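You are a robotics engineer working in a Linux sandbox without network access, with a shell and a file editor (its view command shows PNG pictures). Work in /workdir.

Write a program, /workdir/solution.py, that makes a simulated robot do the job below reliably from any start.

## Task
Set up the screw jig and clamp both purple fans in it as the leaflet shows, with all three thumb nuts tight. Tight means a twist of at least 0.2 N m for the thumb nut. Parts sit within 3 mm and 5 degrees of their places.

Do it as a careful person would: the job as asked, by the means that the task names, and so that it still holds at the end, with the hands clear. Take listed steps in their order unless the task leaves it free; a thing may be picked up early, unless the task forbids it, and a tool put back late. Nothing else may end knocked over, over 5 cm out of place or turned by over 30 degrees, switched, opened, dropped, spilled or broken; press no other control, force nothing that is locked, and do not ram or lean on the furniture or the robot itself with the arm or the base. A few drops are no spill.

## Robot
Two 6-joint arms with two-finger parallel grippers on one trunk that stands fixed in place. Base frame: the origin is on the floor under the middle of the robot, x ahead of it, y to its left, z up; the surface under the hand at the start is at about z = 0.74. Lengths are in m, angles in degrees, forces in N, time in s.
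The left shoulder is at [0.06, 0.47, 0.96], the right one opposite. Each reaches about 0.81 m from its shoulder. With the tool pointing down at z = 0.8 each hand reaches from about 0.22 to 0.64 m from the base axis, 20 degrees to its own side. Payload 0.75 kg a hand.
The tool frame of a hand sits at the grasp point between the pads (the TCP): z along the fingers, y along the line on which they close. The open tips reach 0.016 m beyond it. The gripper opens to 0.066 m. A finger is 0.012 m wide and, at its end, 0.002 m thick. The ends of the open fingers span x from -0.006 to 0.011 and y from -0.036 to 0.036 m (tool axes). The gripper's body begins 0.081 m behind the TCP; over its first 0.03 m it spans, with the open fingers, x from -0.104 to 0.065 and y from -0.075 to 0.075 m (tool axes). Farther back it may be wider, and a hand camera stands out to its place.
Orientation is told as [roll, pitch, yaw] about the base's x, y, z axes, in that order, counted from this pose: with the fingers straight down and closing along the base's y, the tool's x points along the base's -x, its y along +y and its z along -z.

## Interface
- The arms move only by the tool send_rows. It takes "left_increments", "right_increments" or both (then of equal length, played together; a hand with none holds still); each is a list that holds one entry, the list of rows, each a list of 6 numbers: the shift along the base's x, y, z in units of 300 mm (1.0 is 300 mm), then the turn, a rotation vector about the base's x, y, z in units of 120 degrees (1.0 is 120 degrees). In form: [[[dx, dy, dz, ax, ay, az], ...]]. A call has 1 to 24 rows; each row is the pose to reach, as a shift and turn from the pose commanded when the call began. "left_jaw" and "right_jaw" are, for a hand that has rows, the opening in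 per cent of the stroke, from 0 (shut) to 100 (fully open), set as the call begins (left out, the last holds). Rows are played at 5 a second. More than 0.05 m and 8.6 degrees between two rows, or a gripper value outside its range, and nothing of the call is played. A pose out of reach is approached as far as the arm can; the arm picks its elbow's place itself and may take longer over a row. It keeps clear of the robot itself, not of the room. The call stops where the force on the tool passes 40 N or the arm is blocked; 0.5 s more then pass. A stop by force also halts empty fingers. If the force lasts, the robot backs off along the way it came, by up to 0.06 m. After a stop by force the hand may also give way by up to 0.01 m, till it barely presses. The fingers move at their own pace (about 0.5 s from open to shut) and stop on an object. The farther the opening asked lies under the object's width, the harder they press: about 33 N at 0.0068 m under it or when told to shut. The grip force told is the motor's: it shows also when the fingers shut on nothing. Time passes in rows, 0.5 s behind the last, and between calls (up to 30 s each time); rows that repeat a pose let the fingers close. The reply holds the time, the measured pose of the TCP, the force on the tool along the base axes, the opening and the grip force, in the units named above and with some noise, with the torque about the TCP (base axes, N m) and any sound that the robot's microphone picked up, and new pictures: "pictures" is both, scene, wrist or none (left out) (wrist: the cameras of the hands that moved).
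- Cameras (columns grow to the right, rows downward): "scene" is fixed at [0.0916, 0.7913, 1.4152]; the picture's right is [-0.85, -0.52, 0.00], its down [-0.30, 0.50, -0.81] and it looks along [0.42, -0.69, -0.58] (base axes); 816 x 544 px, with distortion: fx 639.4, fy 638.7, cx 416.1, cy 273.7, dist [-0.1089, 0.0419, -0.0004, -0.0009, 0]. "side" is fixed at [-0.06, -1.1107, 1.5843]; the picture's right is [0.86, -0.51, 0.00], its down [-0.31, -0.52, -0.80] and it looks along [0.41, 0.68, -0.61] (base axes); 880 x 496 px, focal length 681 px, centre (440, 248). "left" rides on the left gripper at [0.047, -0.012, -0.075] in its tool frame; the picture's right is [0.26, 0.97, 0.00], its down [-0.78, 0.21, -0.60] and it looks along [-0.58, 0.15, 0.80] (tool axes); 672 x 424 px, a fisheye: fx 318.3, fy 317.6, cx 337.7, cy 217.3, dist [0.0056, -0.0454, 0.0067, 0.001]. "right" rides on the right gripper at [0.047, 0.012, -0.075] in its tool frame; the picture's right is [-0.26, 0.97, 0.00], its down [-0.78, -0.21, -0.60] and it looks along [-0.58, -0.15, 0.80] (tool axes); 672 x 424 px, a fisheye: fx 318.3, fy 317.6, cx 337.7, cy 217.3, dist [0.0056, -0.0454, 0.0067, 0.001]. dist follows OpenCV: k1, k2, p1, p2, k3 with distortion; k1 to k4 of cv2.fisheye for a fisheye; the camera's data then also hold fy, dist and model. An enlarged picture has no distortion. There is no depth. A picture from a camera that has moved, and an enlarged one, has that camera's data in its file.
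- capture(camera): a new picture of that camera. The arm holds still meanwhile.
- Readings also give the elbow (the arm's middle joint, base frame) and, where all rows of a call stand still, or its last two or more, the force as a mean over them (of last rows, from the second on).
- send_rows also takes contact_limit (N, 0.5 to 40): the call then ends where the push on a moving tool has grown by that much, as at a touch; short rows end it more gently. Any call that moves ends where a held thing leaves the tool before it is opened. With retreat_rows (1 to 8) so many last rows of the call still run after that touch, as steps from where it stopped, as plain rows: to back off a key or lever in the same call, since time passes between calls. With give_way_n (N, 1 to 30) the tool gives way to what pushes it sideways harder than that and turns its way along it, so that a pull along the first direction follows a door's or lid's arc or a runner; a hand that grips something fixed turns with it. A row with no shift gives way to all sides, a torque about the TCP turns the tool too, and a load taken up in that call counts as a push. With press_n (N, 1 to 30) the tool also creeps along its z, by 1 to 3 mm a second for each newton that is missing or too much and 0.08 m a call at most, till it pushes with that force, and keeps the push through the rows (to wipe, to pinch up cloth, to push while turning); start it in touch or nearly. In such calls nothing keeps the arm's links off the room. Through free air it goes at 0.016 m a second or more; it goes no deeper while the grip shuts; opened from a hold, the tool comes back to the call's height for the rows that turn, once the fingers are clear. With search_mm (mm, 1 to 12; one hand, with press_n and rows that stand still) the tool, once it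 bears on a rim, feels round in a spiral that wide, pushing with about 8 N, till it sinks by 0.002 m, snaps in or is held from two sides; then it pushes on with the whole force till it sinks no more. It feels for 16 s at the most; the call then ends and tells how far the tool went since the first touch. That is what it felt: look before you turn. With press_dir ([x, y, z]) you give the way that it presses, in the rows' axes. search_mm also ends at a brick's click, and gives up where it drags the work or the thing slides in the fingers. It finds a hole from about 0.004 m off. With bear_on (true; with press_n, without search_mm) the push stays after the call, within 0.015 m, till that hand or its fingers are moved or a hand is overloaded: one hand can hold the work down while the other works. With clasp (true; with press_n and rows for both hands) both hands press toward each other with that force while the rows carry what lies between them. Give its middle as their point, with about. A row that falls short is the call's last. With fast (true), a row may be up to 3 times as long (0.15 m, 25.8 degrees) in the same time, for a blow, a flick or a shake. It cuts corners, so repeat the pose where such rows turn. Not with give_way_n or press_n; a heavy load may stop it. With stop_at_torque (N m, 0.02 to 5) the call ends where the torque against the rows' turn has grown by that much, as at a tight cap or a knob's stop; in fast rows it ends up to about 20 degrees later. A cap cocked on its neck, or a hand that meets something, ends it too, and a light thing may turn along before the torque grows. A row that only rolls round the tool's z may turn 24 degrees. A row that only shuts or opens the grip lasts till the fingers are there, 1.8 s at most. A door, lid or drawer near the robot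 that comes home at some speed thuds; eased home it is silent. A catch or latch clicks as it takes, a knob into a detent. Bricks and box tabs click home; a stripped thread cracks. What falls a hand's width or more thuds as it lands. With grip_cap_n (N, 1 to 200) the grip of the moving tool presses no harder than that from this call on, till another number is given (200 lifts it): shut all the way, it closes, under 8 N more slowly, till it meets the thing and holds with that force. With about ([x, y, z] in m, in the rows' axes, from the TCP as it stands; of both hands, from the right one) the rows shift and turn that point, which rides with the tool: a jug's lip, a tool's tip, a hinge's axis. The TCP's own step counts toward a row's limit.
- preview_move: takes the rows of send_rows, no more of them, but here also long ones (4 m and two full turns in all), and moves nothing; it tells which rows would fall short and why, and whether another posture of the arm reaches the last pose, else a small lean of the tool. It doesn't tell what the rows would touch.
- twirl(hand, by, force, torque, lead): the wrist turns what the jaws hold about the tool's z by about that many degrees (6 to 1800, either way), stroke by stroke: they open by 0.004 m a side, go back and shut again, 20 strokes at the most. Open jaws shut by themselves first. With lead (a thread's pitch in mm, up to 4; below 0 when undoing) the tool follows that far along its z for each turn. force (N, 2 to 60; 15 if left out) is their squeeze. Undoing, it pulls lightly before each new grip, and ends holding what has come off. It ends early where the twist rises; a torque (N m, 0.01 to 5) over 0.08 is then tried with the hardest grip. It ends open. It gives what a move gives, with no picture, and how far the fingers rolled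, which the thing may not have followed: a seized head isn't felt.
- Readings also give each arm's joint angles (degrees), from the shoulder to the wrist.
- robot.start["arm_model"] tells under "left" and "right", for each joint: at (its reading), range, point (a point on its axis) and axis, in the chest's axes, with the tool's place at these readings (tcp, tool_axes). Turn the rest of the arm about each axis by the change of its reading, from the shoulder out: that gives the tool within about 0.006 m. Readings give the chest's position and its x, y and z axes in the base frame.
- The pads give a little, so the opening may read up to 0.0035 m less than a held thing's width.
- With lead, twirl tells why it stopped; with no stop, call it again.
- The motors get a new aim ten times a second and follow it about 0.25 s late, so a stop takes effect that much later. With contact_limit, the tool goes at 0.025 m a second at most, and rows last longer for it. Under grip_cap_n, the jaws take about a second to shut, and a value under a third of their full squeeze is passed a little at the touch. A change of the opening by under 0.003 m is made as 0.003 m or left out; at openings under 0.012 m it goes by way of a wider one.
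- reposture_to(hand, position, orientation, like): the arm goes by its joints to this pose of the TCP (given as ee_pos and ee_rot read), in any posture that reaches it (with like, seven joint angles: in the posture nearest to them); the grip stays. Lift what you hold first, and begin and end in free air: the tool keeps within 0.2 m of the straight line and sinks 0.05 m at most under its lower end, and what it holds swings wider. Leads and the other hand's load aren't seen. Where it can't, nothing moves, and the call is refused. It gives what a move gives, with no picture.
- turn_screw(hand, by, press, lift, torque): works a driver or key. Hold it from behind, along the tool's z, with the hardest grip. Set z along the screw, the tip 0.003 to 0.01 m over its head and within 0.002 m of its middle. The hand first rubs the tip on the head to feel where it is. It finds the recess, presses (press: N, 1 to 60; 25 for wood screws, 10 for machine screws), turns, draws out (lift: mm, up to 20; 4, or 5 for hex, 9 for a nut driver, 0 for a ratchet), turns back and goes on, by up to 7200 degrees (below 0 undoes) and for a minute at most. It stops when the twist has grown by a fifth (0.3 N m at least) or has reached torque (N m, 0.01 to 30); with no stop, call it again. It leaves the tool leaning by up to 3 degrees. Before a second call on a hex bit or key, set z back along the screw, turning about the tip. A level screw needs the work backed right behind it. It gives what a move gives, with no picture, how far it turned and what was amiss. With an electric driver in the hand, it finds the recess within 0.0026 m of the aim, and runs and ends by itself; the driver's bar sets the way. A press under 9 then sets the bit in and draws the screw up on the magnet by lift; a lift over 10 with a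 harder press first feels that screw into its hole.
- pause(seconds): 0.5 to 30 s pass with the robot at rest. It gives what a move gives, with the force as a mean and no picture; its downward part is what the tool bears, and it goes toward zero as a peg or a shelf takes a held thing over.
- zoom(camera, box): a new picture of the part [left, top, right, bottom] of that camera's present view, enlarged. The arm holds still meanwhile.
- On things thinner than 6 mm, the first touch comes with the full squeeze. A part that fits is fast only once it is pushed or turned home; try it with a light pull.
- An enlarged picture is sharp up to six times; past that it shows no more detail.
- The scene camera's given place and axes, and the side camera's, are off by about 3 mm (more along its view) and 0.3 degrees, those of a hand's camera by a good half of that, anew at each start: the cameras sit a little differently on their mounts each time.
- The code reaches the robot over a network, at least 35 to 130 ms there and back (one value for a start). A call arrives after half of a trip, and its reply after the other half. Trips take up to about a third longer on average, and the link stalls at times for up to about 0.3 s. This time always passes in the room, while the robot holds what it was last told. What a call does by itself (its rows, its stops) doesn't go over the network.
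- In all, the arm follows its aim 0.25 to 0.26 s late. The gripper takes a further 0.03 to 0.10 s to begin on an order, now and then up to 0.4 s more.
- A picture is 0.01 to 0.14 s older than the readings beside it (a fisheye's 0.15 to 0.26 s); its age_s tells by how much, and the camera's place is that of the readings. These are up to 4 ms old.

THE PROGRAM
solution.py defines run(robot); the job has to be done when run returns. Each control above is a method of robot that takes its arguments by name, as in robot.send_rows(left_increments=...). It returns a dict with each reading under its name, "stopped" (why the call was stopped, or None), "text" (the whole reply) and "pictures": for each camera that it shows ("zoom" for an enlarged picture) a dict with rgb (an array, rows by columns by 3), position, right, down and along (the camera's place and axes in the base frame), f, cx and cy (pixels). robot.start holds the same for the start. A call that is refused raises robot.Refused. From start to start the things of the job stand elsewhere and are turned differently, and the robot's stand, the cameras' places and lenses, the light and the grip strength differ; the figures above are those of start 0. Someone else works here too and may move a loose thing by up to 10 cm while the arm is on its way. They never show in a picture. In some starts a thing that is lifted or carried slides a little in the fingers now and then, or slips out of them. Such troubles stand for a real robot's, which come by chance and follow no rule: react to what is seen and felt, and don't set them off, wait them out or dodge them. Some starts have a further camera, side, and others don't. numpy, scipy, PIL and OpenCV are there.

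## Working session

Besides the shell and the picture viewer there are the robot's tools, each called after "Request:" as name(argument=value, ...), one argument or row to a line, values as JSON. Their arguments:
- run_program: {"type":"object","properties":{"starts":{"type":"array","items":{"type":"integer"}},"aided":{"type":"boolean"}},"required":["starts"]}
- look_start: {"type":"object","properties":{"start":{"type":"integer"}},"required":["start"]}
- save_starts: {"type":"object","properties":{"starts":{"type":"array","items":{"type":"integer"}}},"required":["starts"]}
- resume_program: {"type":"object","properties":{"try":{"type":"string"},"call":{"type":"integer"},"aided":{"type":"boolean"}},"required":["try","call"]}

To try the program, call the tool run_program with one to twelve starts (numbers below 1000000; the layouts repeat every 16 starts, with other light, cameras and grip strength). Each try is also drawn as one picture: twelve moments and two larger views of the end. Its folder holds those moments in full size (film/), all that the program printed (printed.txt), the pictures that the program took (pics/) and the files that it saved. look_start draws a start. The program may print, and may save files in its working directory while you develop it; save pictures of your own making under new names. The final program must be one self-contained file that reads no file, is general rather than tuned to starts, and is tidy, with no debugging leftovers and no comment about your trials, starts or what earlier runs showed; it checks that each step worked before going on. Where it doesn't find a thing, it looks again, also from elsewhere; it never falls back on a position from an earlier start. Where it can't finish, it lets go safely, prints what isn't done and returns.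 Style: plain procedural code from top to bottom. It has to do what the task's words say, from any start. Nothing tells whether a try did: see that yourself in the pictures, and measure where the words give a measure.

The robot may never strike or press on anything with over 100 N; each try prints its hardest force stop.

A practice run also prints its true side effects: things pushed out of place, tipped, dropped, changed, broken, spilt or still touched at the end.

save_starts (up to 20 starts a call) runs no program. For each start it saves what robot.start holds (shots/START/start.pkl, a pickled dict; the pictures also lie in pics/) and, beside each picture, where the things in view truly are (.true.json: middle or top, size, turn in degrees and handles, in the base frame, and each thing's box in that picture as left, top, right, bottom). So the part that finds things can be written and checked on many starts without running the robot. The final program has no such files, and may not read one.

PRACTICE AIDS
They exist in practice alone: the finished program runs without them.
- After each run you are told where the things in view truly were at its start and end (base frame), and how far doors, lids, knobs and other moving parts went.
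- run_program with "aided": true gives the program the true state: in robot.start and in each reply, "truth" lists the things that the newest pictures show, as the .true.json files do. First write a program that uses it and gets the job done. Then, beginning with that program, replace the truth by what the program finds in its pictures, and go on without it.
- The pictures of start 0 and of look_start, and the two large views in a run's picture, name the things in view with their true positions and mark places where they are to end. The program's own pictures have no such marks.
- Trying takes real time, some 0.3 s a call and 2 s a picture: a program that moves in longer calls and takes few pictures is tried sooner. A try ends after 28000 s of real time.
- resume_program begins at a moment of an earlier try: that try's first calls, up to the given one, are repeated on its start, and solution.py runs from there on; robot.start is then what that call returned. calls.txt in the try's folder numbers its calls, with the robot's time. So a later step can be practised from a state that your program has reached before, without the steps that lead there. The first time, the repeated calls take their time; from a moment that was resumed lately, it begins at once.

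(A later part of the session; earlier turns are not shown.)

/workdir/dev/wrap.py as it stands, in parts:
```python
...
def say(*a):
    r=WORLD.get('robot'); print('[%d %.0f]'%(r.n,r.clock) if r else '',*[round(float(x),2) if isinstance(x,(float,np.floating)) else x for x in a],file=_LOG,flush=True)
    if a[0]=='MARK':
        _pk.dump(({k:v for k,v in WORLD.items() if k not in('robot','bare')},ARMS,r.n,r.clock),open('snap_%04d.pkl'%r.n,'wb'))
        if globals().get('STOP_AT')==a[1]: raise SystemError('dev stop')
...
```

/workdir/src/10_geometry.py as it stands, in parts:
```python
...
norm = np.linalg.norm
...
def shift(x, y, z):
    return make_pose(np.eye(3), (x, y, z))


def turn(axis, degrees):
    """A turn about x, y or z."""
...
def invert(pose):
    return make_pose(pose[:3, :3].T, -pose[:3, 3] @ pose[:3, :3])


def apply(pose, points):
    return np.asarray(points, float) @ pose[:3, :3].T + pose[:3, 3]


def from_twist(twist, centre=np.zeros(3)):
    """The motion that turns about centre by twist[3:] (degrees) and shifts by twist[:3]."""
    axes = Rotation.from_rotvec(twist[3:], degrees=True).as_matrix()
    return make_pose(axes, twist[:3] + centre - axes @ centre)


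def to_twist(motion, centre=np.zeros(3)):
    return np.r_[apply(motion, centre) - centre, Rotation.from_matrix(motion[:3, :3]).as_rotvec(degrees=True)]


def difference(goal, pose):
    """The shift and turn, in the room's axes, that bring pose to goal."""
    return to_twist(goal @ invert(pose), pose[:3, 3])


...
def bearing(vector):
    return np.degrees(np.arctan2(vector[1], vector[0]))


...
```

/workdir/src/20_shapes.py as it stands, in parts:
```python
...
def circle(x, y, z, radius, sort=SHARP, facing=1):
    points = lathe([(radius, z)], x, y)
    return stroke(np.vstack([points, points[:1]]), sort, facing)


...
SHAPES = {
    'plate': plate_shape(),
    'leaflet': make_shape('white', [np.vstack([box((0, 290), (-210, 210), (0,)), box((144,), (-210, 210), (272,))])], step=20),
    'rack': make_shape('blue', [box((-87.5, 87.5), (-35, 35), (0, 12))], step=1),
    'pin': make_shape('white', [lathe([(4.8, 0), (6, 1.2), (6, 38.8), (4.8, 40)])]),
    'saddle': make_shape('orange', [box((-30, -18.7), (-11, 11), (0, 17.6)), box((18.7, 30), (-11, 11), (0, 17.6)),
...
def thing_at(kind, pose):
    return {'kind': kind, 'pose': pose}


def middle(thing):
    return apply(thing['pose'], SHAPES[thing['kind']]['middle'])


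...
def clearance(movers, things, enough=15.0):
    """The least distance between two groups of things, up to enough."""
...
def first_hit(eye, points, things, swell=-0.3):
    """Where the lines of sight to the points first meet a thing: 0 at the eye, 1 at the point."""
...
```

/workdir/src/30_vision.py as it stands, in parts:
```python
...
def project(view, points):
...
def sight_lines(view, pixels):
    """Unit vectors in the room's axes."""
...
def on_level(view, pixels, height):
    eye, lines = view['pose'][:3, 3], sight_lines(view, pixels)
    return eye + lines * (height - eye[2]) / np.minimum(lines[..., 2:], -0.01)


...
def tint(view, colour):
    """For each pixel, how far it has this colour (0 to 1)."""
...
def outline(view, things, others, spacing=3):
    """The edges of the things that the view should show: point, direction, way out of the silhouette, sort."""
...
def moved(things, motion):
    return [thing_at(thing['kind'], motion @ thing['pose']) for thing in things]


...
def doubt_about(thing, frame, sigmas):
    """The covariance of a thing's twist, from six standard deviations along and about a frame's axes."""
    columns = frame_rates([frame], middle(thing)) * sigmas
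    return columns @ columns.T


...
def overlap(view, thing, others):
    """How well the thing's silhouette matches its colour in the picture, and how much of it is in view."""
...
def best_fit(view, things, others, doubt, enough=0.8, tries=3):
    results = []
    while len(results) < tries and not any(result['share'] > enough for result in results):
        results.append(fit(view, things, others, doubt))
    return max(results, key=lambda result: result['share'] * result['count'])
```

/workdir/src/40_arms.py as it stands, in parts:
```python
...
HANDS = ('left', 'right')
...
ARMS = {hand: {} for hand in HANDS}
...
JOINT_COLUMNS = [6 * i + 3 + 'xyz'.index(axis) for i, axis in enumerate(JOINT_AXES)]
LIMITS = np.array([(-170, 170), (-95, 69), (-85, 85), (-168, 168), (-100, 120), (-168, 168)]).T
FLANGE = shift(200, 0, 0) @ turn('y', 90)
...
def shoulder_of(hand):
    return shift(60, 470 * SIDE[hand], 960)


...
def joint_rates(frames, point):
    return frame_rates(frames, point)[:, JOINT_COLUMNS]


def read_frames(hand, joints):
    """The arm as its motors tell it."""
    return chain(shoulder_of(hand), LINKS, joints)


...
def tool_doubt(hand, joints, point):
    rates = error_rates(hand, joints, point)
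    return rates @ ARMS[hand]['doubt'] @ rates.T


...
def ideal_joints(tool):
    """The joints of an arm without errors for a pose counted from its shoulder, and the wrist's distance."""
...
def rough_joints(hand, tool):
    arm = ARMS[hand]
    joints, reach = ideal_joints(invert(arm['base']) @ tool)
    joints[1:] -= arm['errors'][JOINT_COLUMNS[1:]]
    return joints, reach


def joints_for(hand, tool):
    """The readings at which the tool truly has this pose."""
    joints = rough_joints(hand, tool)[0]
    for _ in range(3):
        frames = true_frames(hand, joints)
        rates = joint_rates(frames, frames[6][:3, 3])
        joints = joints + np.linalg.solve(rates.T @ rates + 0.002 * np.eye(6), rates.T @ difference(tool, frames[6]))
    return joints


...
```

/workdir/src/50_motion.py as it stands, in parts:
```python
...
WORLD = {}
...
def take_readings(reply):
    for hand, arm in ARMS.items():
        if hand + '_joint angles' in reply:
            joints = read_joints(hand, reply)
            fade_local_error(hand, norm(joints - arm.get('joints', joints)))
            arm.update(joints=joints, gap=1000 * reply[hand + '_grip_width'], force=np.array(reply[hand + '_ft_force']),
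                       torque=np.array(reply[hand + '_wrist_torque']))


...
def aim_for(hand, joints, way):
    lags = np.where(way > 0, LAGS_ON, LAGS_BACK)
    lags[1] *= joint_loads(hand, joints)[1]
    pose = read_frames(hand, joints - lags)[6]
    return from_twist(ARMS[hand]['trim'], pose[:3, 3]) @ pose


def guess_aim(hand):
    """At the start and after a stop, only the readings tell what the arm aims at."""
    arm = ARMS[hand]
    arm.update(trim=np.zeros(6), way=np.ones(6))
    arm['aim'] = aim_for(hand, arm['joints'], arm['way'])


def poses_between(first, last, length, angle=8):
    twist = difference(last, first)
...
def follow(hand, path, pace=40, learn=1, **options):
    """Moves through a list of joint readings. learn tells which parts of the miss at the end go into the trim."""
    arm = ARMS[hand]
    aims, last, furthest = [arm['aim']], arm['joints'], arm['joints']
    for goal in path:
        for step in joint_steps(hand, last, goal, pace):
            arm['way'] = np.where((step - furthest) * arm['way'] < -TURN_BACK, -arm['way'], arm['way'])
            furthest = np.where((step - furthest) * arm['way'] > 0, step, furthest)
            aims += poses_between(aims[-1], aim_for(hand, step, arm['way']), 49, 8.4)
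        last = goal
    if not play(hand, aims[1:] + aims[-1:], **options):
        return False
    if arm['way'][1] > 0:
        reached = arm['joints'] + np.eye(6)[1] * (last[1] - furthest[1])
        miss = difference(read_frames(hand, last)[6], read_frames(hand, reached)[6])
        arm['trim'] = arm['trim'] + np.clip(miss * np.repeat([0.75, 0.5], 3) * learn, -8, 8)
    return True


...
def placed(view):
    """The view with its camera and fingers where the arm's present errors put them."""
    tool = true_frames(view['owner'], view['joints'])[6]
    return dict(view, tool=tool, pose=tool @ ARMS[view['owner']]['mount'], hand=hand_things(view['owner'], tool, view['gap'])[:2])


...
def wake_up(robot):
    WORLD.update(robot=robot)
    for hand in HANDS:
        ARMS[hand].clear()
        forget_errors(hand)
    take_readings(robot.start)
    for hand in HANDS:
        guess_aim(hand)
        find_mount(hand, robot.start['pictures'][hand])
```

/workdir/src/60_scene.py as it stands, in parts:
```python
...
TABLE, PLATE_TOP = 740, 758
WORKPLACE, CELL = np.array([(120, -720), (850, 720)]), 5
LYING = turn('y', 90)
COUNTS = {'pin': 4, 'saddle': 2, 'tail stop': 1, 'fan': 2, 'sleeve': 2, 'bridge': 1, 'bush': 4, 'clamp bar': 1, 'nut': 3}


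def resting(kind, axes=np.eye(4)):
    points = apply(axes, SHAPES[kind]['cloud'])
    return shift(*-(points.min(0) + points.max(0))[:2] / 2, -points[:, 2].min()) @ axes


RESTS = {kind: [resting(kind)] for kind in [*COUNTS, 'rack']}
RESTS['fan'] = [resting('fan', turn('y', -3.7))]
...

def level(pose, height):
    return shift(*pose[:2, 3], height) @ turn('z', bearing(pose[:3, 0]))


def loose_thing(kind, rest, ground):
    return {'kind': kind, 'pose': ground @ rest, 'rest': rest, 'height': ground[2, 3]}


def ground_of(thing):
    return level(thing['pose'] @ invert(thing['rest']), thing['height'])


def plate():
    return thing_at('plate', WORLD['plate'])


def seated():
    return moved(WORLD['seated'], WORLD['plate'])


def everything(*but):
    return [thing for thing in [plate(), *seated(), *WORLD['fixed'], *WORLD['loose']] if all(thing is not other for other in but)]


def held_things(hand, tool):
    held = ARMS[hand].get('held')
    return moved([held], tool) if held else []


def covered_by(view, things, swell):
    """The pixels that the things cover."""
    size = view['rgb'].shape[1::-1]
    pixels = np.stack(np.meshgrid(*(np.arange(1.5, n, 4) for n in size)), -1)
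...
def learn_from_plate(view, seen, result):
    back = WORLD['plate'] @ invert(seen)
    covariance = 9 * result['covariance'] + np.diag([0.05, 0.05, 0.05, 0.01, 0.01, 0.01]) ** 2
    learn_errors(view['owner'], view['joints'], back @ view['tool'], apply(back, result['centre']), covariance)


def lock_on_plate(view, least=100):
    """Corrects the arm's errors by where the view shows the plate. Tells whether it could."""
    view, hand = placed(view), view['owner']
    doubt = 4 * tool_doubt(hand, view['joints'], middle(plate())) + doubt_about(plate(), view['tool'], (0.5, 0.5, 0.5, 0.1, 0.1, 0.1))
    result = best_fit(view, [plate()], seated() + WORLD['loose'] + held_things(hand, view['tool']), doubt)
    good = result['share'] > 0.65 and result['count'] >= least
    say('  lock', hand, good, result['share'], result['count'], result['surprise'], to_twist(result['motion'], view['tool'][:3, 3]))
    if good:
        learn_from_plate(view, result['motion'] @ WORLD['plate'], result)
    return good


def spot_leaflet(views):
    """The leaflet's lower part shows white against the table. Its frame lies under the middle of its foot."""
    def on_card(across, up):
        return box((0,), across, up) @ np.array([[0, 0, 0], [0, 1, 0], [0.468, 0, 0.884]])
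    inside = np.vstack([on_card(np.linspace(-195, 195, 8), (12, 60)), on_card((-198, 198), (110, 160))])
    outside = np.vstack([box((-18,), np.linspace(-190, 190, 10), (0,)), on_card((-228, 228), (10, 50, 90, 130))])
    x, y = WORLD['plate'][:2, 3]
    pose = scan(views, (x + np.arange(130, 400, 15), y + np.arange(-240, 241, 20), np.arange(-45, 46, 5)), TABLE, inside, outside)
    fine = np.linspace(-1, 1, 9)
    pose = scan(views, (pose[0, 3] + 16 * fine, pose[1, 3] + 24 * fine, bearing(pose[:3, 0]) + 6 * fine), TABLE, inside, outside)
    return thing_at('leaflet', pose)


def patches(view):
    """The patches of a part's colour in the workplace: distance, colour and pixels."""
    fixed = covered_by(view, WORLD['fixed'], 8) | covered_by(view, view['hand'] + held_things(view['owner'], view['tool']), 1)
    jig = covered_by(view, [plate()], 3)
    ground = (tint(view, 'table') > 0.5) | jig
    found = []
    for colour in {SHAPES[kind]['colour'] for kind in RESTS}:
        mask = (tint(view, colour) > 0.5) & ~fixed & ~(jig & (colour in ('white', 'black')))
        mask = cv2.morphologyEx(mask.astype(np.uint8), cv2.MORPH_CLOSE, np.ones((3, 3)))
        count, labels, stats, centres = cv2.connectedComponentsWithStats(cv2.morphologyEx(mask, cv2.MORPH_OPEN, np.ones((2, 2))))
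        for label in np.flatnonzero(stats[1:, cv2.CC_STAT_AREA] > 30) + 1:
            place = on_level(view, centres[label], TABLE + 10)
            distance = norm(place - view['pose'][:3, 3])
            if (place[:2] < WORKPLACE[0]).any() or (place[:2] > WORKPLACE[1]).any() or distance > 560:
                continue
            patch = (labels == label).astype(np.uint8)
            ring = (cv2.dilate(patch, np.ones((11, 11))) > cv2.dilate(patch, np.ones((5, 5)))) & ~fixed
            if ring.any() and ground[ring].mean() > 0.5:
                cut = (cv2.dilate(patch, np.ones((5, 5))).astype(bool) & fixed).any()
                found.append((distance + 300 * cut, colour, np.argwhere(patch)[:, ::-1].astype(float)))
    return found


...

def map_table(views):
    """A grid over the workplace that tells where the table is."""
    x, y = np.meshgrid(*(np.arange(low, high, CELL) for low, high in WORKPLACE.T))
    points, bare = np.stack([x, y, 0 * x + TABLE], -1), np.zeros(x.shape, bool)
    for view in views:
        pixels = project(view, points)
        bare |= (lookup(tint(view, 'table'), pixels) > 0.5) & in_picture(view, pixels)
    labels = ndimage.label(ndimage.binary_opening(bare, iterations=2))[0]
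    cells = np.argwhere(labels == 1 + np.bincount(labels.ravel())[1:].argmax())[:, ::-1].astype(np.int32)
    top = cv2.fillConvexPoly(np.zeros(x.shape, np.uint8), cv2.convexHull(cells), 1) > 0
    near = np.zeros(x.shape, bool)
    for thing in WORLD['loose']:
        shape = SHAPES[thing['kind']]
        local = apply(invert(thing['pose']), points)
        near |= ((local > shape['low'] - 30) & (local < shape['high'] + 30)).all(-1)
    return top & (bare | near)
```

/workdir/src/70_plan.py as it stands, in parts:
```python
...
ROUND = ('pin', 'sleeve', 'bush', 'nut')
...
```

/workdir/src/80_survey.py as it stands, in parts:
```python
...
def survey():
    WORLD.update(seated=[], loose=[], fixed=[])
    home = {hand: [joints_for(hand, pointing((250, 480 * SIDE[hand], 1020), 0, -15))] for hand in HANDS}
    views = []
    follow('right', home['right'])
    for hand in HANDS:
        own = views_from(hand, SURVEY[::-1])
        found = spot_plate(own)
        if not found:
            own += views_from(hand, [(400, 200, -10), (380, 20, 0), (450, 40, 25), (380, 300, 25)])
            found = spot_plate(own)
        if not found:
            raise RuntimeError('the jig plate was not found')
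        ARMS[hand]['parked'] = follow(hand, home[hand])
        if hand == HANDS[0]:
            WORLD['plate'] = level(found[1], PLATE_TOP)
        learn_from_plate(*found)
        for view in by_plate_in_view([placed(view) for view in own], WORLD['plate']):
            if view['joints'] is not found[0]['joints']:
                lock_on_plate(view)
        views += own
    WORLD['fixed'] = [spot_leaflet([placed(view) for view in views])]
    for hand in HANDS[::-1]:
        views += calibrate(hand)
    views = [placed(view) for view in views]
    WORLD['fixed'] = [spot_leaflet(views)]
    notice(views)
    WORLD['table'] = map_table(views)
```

View /workdir/v/a.png

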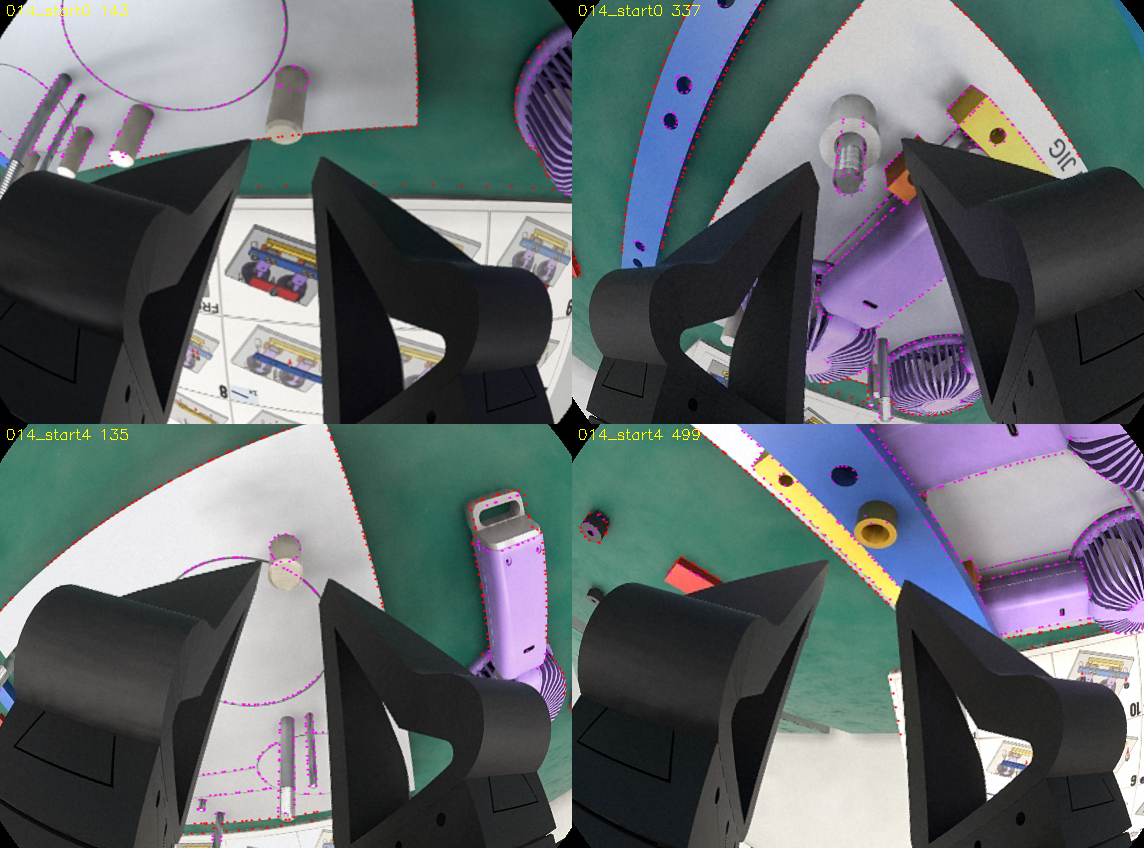

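```bash
cd /workdir && mkdir -p bak && cp -r src bak/src_ctx5 && python3 - <<'E'
import re
# ---------------- arms: keep the joints inside what the arm can do
s=open('src/40_arms.py').read()
s=s.replace("LIMITS = np.array([(-170, 170), (-95, 69), (-85, 85), (-168, 168), (-100, 120), (-168, 168)]).T",
"LIMITS = np.array([(-170, 170), (-95, 69), (-72, 85), (-168, 168), (-100, 120), (-168, 168)]).T\nSTOPS = LIMITS + np.outer((-1, 1), (4, 0.8, 2, 8, 3, 8))")
s=s.replace('''        joints = joints + np.linalg.solve(rates.T @ rates + 0.002 * np.eye(6), rates.T @ difference(tool, frames[6]))
    return joints''','''        change = np.linalg.solve(rates.T @ rates + 0.002 * np.eye(6), rates.T @ difference(tool, frames[6]))
        joints = np.clip(joints + change, *STOPS)
    return joints''').replace("    joints = rough_joints(hand, tool)[0]\n    for _ in range(3):","    joints = np.clip(rough_joints(hand, tool)[0], *STOPS)\n    for _ in range(3):")
open('src/40_arms.py','w').write(s)

s=open('src/50_motion.py').read()
s=s.replace('''def guess_aim(hand):
    """At the start and after a stop, only the readings tell what the arm aims at."""
    arm = ARMS[hand]
    arm.update(trim=np.zeros(6), way=np.ones(6))
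    arm['aim'] = aim_for(hand, arm['joints'], arm['way'])


''','''def within_reach(hand, aim):
    """The aim, drawn in if the wrist or the shoulder cannot go that far."""
    joints = ideal_joints(invert(shoulder_of(hand)) @ aim)[0]
    if joints[1] <= STOPS[1, 1] and joints[2] >= STOPS[0, 2]:
        return aim
    rates = joint_rates(read_frames(hand, joints), apply(aim, (0, 0, -200)))[2]
    joints[2] = max(joints[2], STOPS[0, 2])
    joints[1:3] += max(joints[1] - STOPS[1, 1], 0) * np.array([-1, rates[1] / rates[2]])
    return shift(*apply(read_frames(hand, joints)[6], (0, 0, -200)) - apply(aim, (0, 0, -200))) @ aim


''')
s=s.replace('''    arm = ARMS[hand]
    for first in range(0, len(aims), 20):''','''    arm, aims = ARMS[hand], [within_reach(hand, aim) for aim in aims]
    for first in range(0, len(aims), 20):''')
s=s.replace("aim_for(hand, step, arm['way']), 49, 8.4)","aim_for(hand, step, arm['way']), 44, 8.4)")
s=s.replace('''    for hand in HANDS:
        guess_aim(hand)
        find_mount''','''    for hand, arm in ARMS.items():
        arm.update(trim=np.zeros(6), way=np.ones(6), held=None, parked=False)
        arm['aim'] = aim_for(hand, arm['joints'], arm['way'])
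        find_mount''')
s=s.replace("    WORLD.update(robot=robot)\n","    WORLD.update(robot=robot, seated=[], loose=[], fixed=[], lost=[], drift=0)\n")
open('src/50_motion.py','w').write(s)

s=open('src/60_scene.py').read()
a=s.index("RESTS = {kind: [resting"); b=s.index("def level(")
s=s[:a]+'''# For each part, the ways in which it can rest. Each is a quarter turn from the one before.
RESTS = {kind: [resting(kind, axes) for axes in ways] for kind, ways in {
    'pin': [UPRIGHT, LYING], 'sleeve': [UPRIGHT, LYING], 'bush': [UPRIGHT, LYING, FLIPPED], 'nut': [UPRIGHT, LYING, FLIPPED],
    'saddle': [UPRIGHT, turn('x', 90), FLIPPED], 'tail stop': [UPRIGHT], 'fan': [turn('y', -3.7)], 'bridge': [UPRIGHT],
    'clamp bar': [UPRIGHT], 'rack': [UPRIGHT]}.items()}


'''+s[b:]
s=s.replace("LYING = turn('y', 90)\n","UPRIGHT, LYING, FLIPPED = np.eye(4), turn('y', 90), turn('y', 180)\nROUND = ('pin', 'sleeve', 'bush', 'nut')\n")
s=s.replace("def resting(kind, axes=np.eye(4)):","def resting(kind, axes):")
s=s.replace("'clamp bar': 1, 'nut': 3}","'clamp bar': 1, 'nut': 3, 'rack': 1}")
s=s.replace('''def held_things(hand, tool):
    held = ARMS[hand].get('held')
    return moved([held], tool) if held else []
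''','''def held_things(hand, tool):
    return moved([ARMS[hand]['held']], tool) if ARMS[hand]['held'] else []


def known(kind):
    things = WORLD['loose'] + WORLD['seated'] + [arm['held'] for arm in ARMS.values() if arm['held']]
    return [thing for thing in things if thing['kind'] == kind]
''')
a=s.index("def lock_on_plate("); b=s.index("def spot_leaflet(")
s=s[:a]+'''def lock_on_plate(view, least=100):
    """Follows the plate's drift and corrects the arm's errors. Tells whether the plate was where the view should show it."""
    view, hand = placed(view), view['owner']
    others = WORLD['loose'] + held_things(hand, view['tool'])
    if len(outline(view, [plate()], seated() + others)) < 1.2 * least:
        return True
    own = tool_doubt(hand, view['joints'], middle(plate()))
    own = own + doubt_about(plate(), view['tool'], (0.25, 0.25, 0.25, 0.05, 0.05, 0.05))
    for drift, jig in ((WORLD['drift'], []), (WORLD['drift'] + 10, seated())):
        slide = doubt_about(plate(), WORLD['plate'], np.array([1, 1, 0, 0, 0, 0.4]) * drift)
        result = best_fit(view, [plate()] + jig, others if jig else seated() + others, 4 * own + slide)
        say('  lock', hand, result['share'], result['count'], result['surprise'], drift, to_twist(result['motion'], middle(plate())))
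        if result['share'] > 0.65:
            seen = result['motion'] @ WORLD['plate']
            twist = slide @ np.linalg.solve(slide + own + 9 * result['covariance'], to_twist(result['motion'], middle(plate())))
            WORLD.update(plate=level(from_twist(twist, middle(plate())) @ WORLD['plate'], PLATE_TOP), drift=0.3 * WORLD['drift'])
            learn_from_plate(view, seen, result)
            return True
    return False


'''+s[b:]
a=s.index("def patches("); b=s.index("def map_table(")
s=s[:a]+'''def odd_edges(view):
    """The patches of edges on the bare plate that nothing known explains: a grey part shows there by nothing else."""
    grey = cv2.GaussianBlur(np.sqrt(view['rgb'].mean(2).astype(np.float32) + 12) * 20, (0, 0), 0.8)
    edges = (np.hypot(cv2.Sobel(grey, cv2.CV_32F, 1, 0), cv2.Sobel(grey, cv2.CV_32F, 0, 1)) > 26).astype(np.uint8)
    for pixel in project(view, outline(view, [plate()], seated(), 2)[:, :3]).round().astype(int).tolist():
        cv2.circle(edges, pixel, 3, 0, -1)
    edges[~covered_by(view, [plate()], -1) | covered_by(view, seated() + WORLD['loose'], 2)] = 0
    return ndimage.binary_fill_holes(cv2.morphologyEx(edges, cv2.MORPH_CLOSE, np.ones((9, 9))))


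def patches(view, missing):
    """The patches of a part's colour in the workplace: distance, the parts that it may be, and pixels."""
    hidden = covered_by(view, WORLD['fixed'], 8) | covered_by(view, view['hand'] + held_things(view['owner'], view['tool']), 1)
    jig = covered_by(view, [plate()] + seated(), 3)
    ground = (tint(view, 'table') > 0.5) | jig | covered_by(view, WORLD['loose'], 1)
    found = []
    for colour in {SHAPES[kind]['colour'] for kind in RESTS}:
        kinds = [kind for kind in RESTS if SHAPES[kind]['colour'] == colour]
        sought = [kind for kind in kinds if kind in missing]
        mask = tint(view, colour) > 0.5
        alike = [thing for thing in seated() + WORLD['loose'] if SHAPES[thing['kind']]['colour'] == colour]
        masks = [(kinds, mask & ~(jig & (colour in ('white', 'black'))) & ~covered_by(view, alike, 1.5))]
        if sought and colour in ('white', 'black'):
            masks.append((sought, odd_edges(view) if colour == 'white' else mask & jig & ~covered_by(view, alike, 1.5)))
        for kinds, mask in masks:
            mask = cv2.morphologyEx((mask & ~hidden).astype(np.uint8), cv2.MORPH_CLOSE, np.ones((3, 3)))
            _, labels, stats, centres = cv2.connectedComponentsWithStats(cv2.morphologyEx(mask, cv2.MORPH_OPEN, np.ones((2, 2))))
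            for label in np.flatnonzero(stats[1:, cv2.CC_STAT_AREA] > 30) + 1:
                place = on_level(view, centres[label], TABLE + 10)
                distance = norm(place - view['pose'][:3, 3])
                if (place[:2] < WORKPLACE[0]).any() or (place[:2] > WORKPLACE[1]).any() or distance > 560:
                    continue
                patch = (labels == label).astype(np.uint8)
                ring = (cv2.dilate(patch, np.ones((11, 11))) > cv2.dilate(patch, np.ones((5, 5)))) & ~hidden
                if ring.any() and ground[ring].mean() > 0.5:
                    cut = (cv2.dilate(patch, np.ones((5, 5))).astype(bool) & hidden).any()
                    found.append((distance + 300 * cut, kinds, np.argwhere(patch)[:, ::-1].astype(float)))
    return found


def ground_height(place):
    return PLATE_TOP if (np.abs(apply(invert(WORLD['plate']), place)[:2]) < (145, 125)).all() else TABLE


def on_end(thing):
    return thing['kind'] in ROUND and abs(thing['pose'][2, 2]) > 0.9


def settled(thing, pose, leaning):
    """The loose thing at this pose: as it is if it leans on something, or else level on its ground."""
    ground = level(pose @ invert(thing['rest']), thing['height'])
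    return dict(thing, leaning=leaning, pose=pose if leaning else ground @ thing['rest'],
                rest=invert(ground) @ pose if leaning else thing['rest'])


def refit(view, thing, sigmas, others, leaning=False):
    """A loose thing where the view shows it, how well it matches there, and how much of it is in view."""
    doubt = doubt_about(thing, ground_of(thing), sigmas)
    if thing['kind'] in ROUND:
        spin = np.r_[0, 0, 0, thing['pose'][:3, 2]]
        doubt = (np.eye(6) - np.outer(spin, spin)) @ doubt @ (np.eye(6) - np.outer(spin, spin))
    result = best_fit(view, [thing], others, doubt, 0.65, 3 if leaning else 2)
    pose = result['motion'] @ thing['pose']
    match, shown = overlap(view, thing_at(thing['kind'], pose), others)
    return settled(thing, pose, leaning or thing.get('leaning', False)), match + 0.7 * result['share'] * (match > 0.6), shown


def guesses(view, kind, pixels, heights):
    """The rests and rough places in which a part would make about this patch."""
    area, cloud = cv2.contourArea(cv2.convexHull(pixels.astype(np.float32))), SHAPES[kind]['cloud']
    for (number, rest), height in itertools.product(enumerate(RESTS[kind]), heights):
        size = np.ptp(apply(rest, cloud), axis=0)
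        flat = on_level(view, pixels, height + 0.6 * size[2])[:, :2]
        axis = np.linalg.eigh(np.cov(flat.T))[1]
        centre = axis @ ((flat @ axis).min(0) + (flat @ axis).max(0)) / 2
        squat = number == 1 and kind in ('bush', 'nut')
        for yaw in range(0, 360, 60 if squat else 180 if kind == 'fan' or (number, kind) == (1, 'saddle') else 360):
            guess = loose_thing(kind, rest, shift(*centre, height) @ turn('z', bearing(axis[:, 1]) + yaw))
            outer = cv2.convexHull(project(view, apply(guess['pose'], cloud)).astype(np.float32))
            if 0.4 < area / cv2.contourArea(outer) < 1.7:
                yield guess, (2 + size[0] / 25, 2 + size[1] / 25, 1.5, 0.3, 0.3, 18 if squat else 6), 0.06 * (number > 0)


def identify(view, kinds, pixels, missing, others):
    """The part that best explains a patch of colour, if any does. A part that has gone missing may lie on or against others."""
    eye, centre = view['pose'][:3, 3], pixels.mean(0)
    heights, tried = [ground_height(on_level(view, centre, PLATE_TOP + 8))], []
    line = sight_lines(view, centre[None])
    behind = eye[2] + line[0, 2] * first_hit(eye, eye + line, others)[0]
    for kind in kinds:
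        for guess, sigmas, cost in guesses(view, kind, pixels, heights + [behind] * int(kind in missing and behind > heights[0] + 4)):
            thing, score, shown = refit(view, guess, sigmas, others)
            if shown > (0.5 if kind in missing else 0.7):
                tried.append((score - cost, thing))
            if score > 1.55 and not cost:
                break
    for score, thing in sorted(tried, key=lambda pair: -pair[0])[:3]:
        if thing['kind'] in missing and max(pair[0] for pair in tried) < 1.45 and clearance([thing], others[1:], 8) < 8:
            thing, score, _ = refit(view, dict(thing, pose=shift(0, 0, 5) @ thing['pose']), (6, 6, 6, 10, 10, 10), others, True)
            tried.append((score - 0.12, thing))
    score, thing = max(tried, key=lambda pair: pair[0], default=(0, None))
    if thing and score > 1: say('  identify', thing['kind'], score, middle(thing), thing['pose'][2, :3], thing['leaning'])
    grey_on_plate = thing and SHAPES[thing['kind']]['colour'] == 'white' and thing['height'] > TABLE
    return thing if score > (1.42 if grey_on_plate else 1.15) else None


def notice(views, missing=()):
    """Adds the things that the views show and that are not known yet, the nearest first."""
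    found = [(rank, view, kinds, pixels) for view in views for rank, kinds, pixels in patches(view, missing)]
    for _, view, kinds, pixels in sorted(found, key=lambda patch: patch[0]):
        eye, colour = view['pose'][:3, 3], SHAPES[kinds[0]]['colour']
        hues = ('yellow', 'brass', 'orange') if colour in ('yellow', 'brass', 'orange') else (colour,)
        alike = [thing for thing in seated() + WORLD['loose'] if SHAPES[thing['kind']]['colour'] in hues
                 or (thing['kind'] in ('fan', 'rack') and colour in ('white', 'black'))]
        explained = np.isfinite(first_hit(eye, eye + sight_lines(view, pixels[::1 + len(pixels) // 60]), alike, 5)).mean() > 0.6
        wanted = [kind for kind in kinds if kind in missing and len(known(kind)) < COUNTS[kind]]
        if explained and not (wanted and len(pixels) > 120):
            continue
        thing = identify(view, wanted if explained else kinds, pixels, wanted, everything())
        if thing and clearance([thing], WORLD['loose'] + seated(), 1) > (-5 if wanted else -2):
            WORLD['loose'].append(thing)
            say('  noticed', thing['kind'], middle(thing), thing['pose'][2, :3])


'''+s[b:]
s=s.replace("clearance([thing], others[1:], 8) < 8","clearance(moved([thing], shift(0, 0, 9)), others, 8) < 8")
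open('src/60_scene.py','w').write(s)
s=open('src/80_survey.py').read()
s=s.replace("    WORLD.update(seated=[], loose=[], fixed=[])\n","")
open('src/80_survey.py','w').write(s)
E
```

```text
(no output)
```

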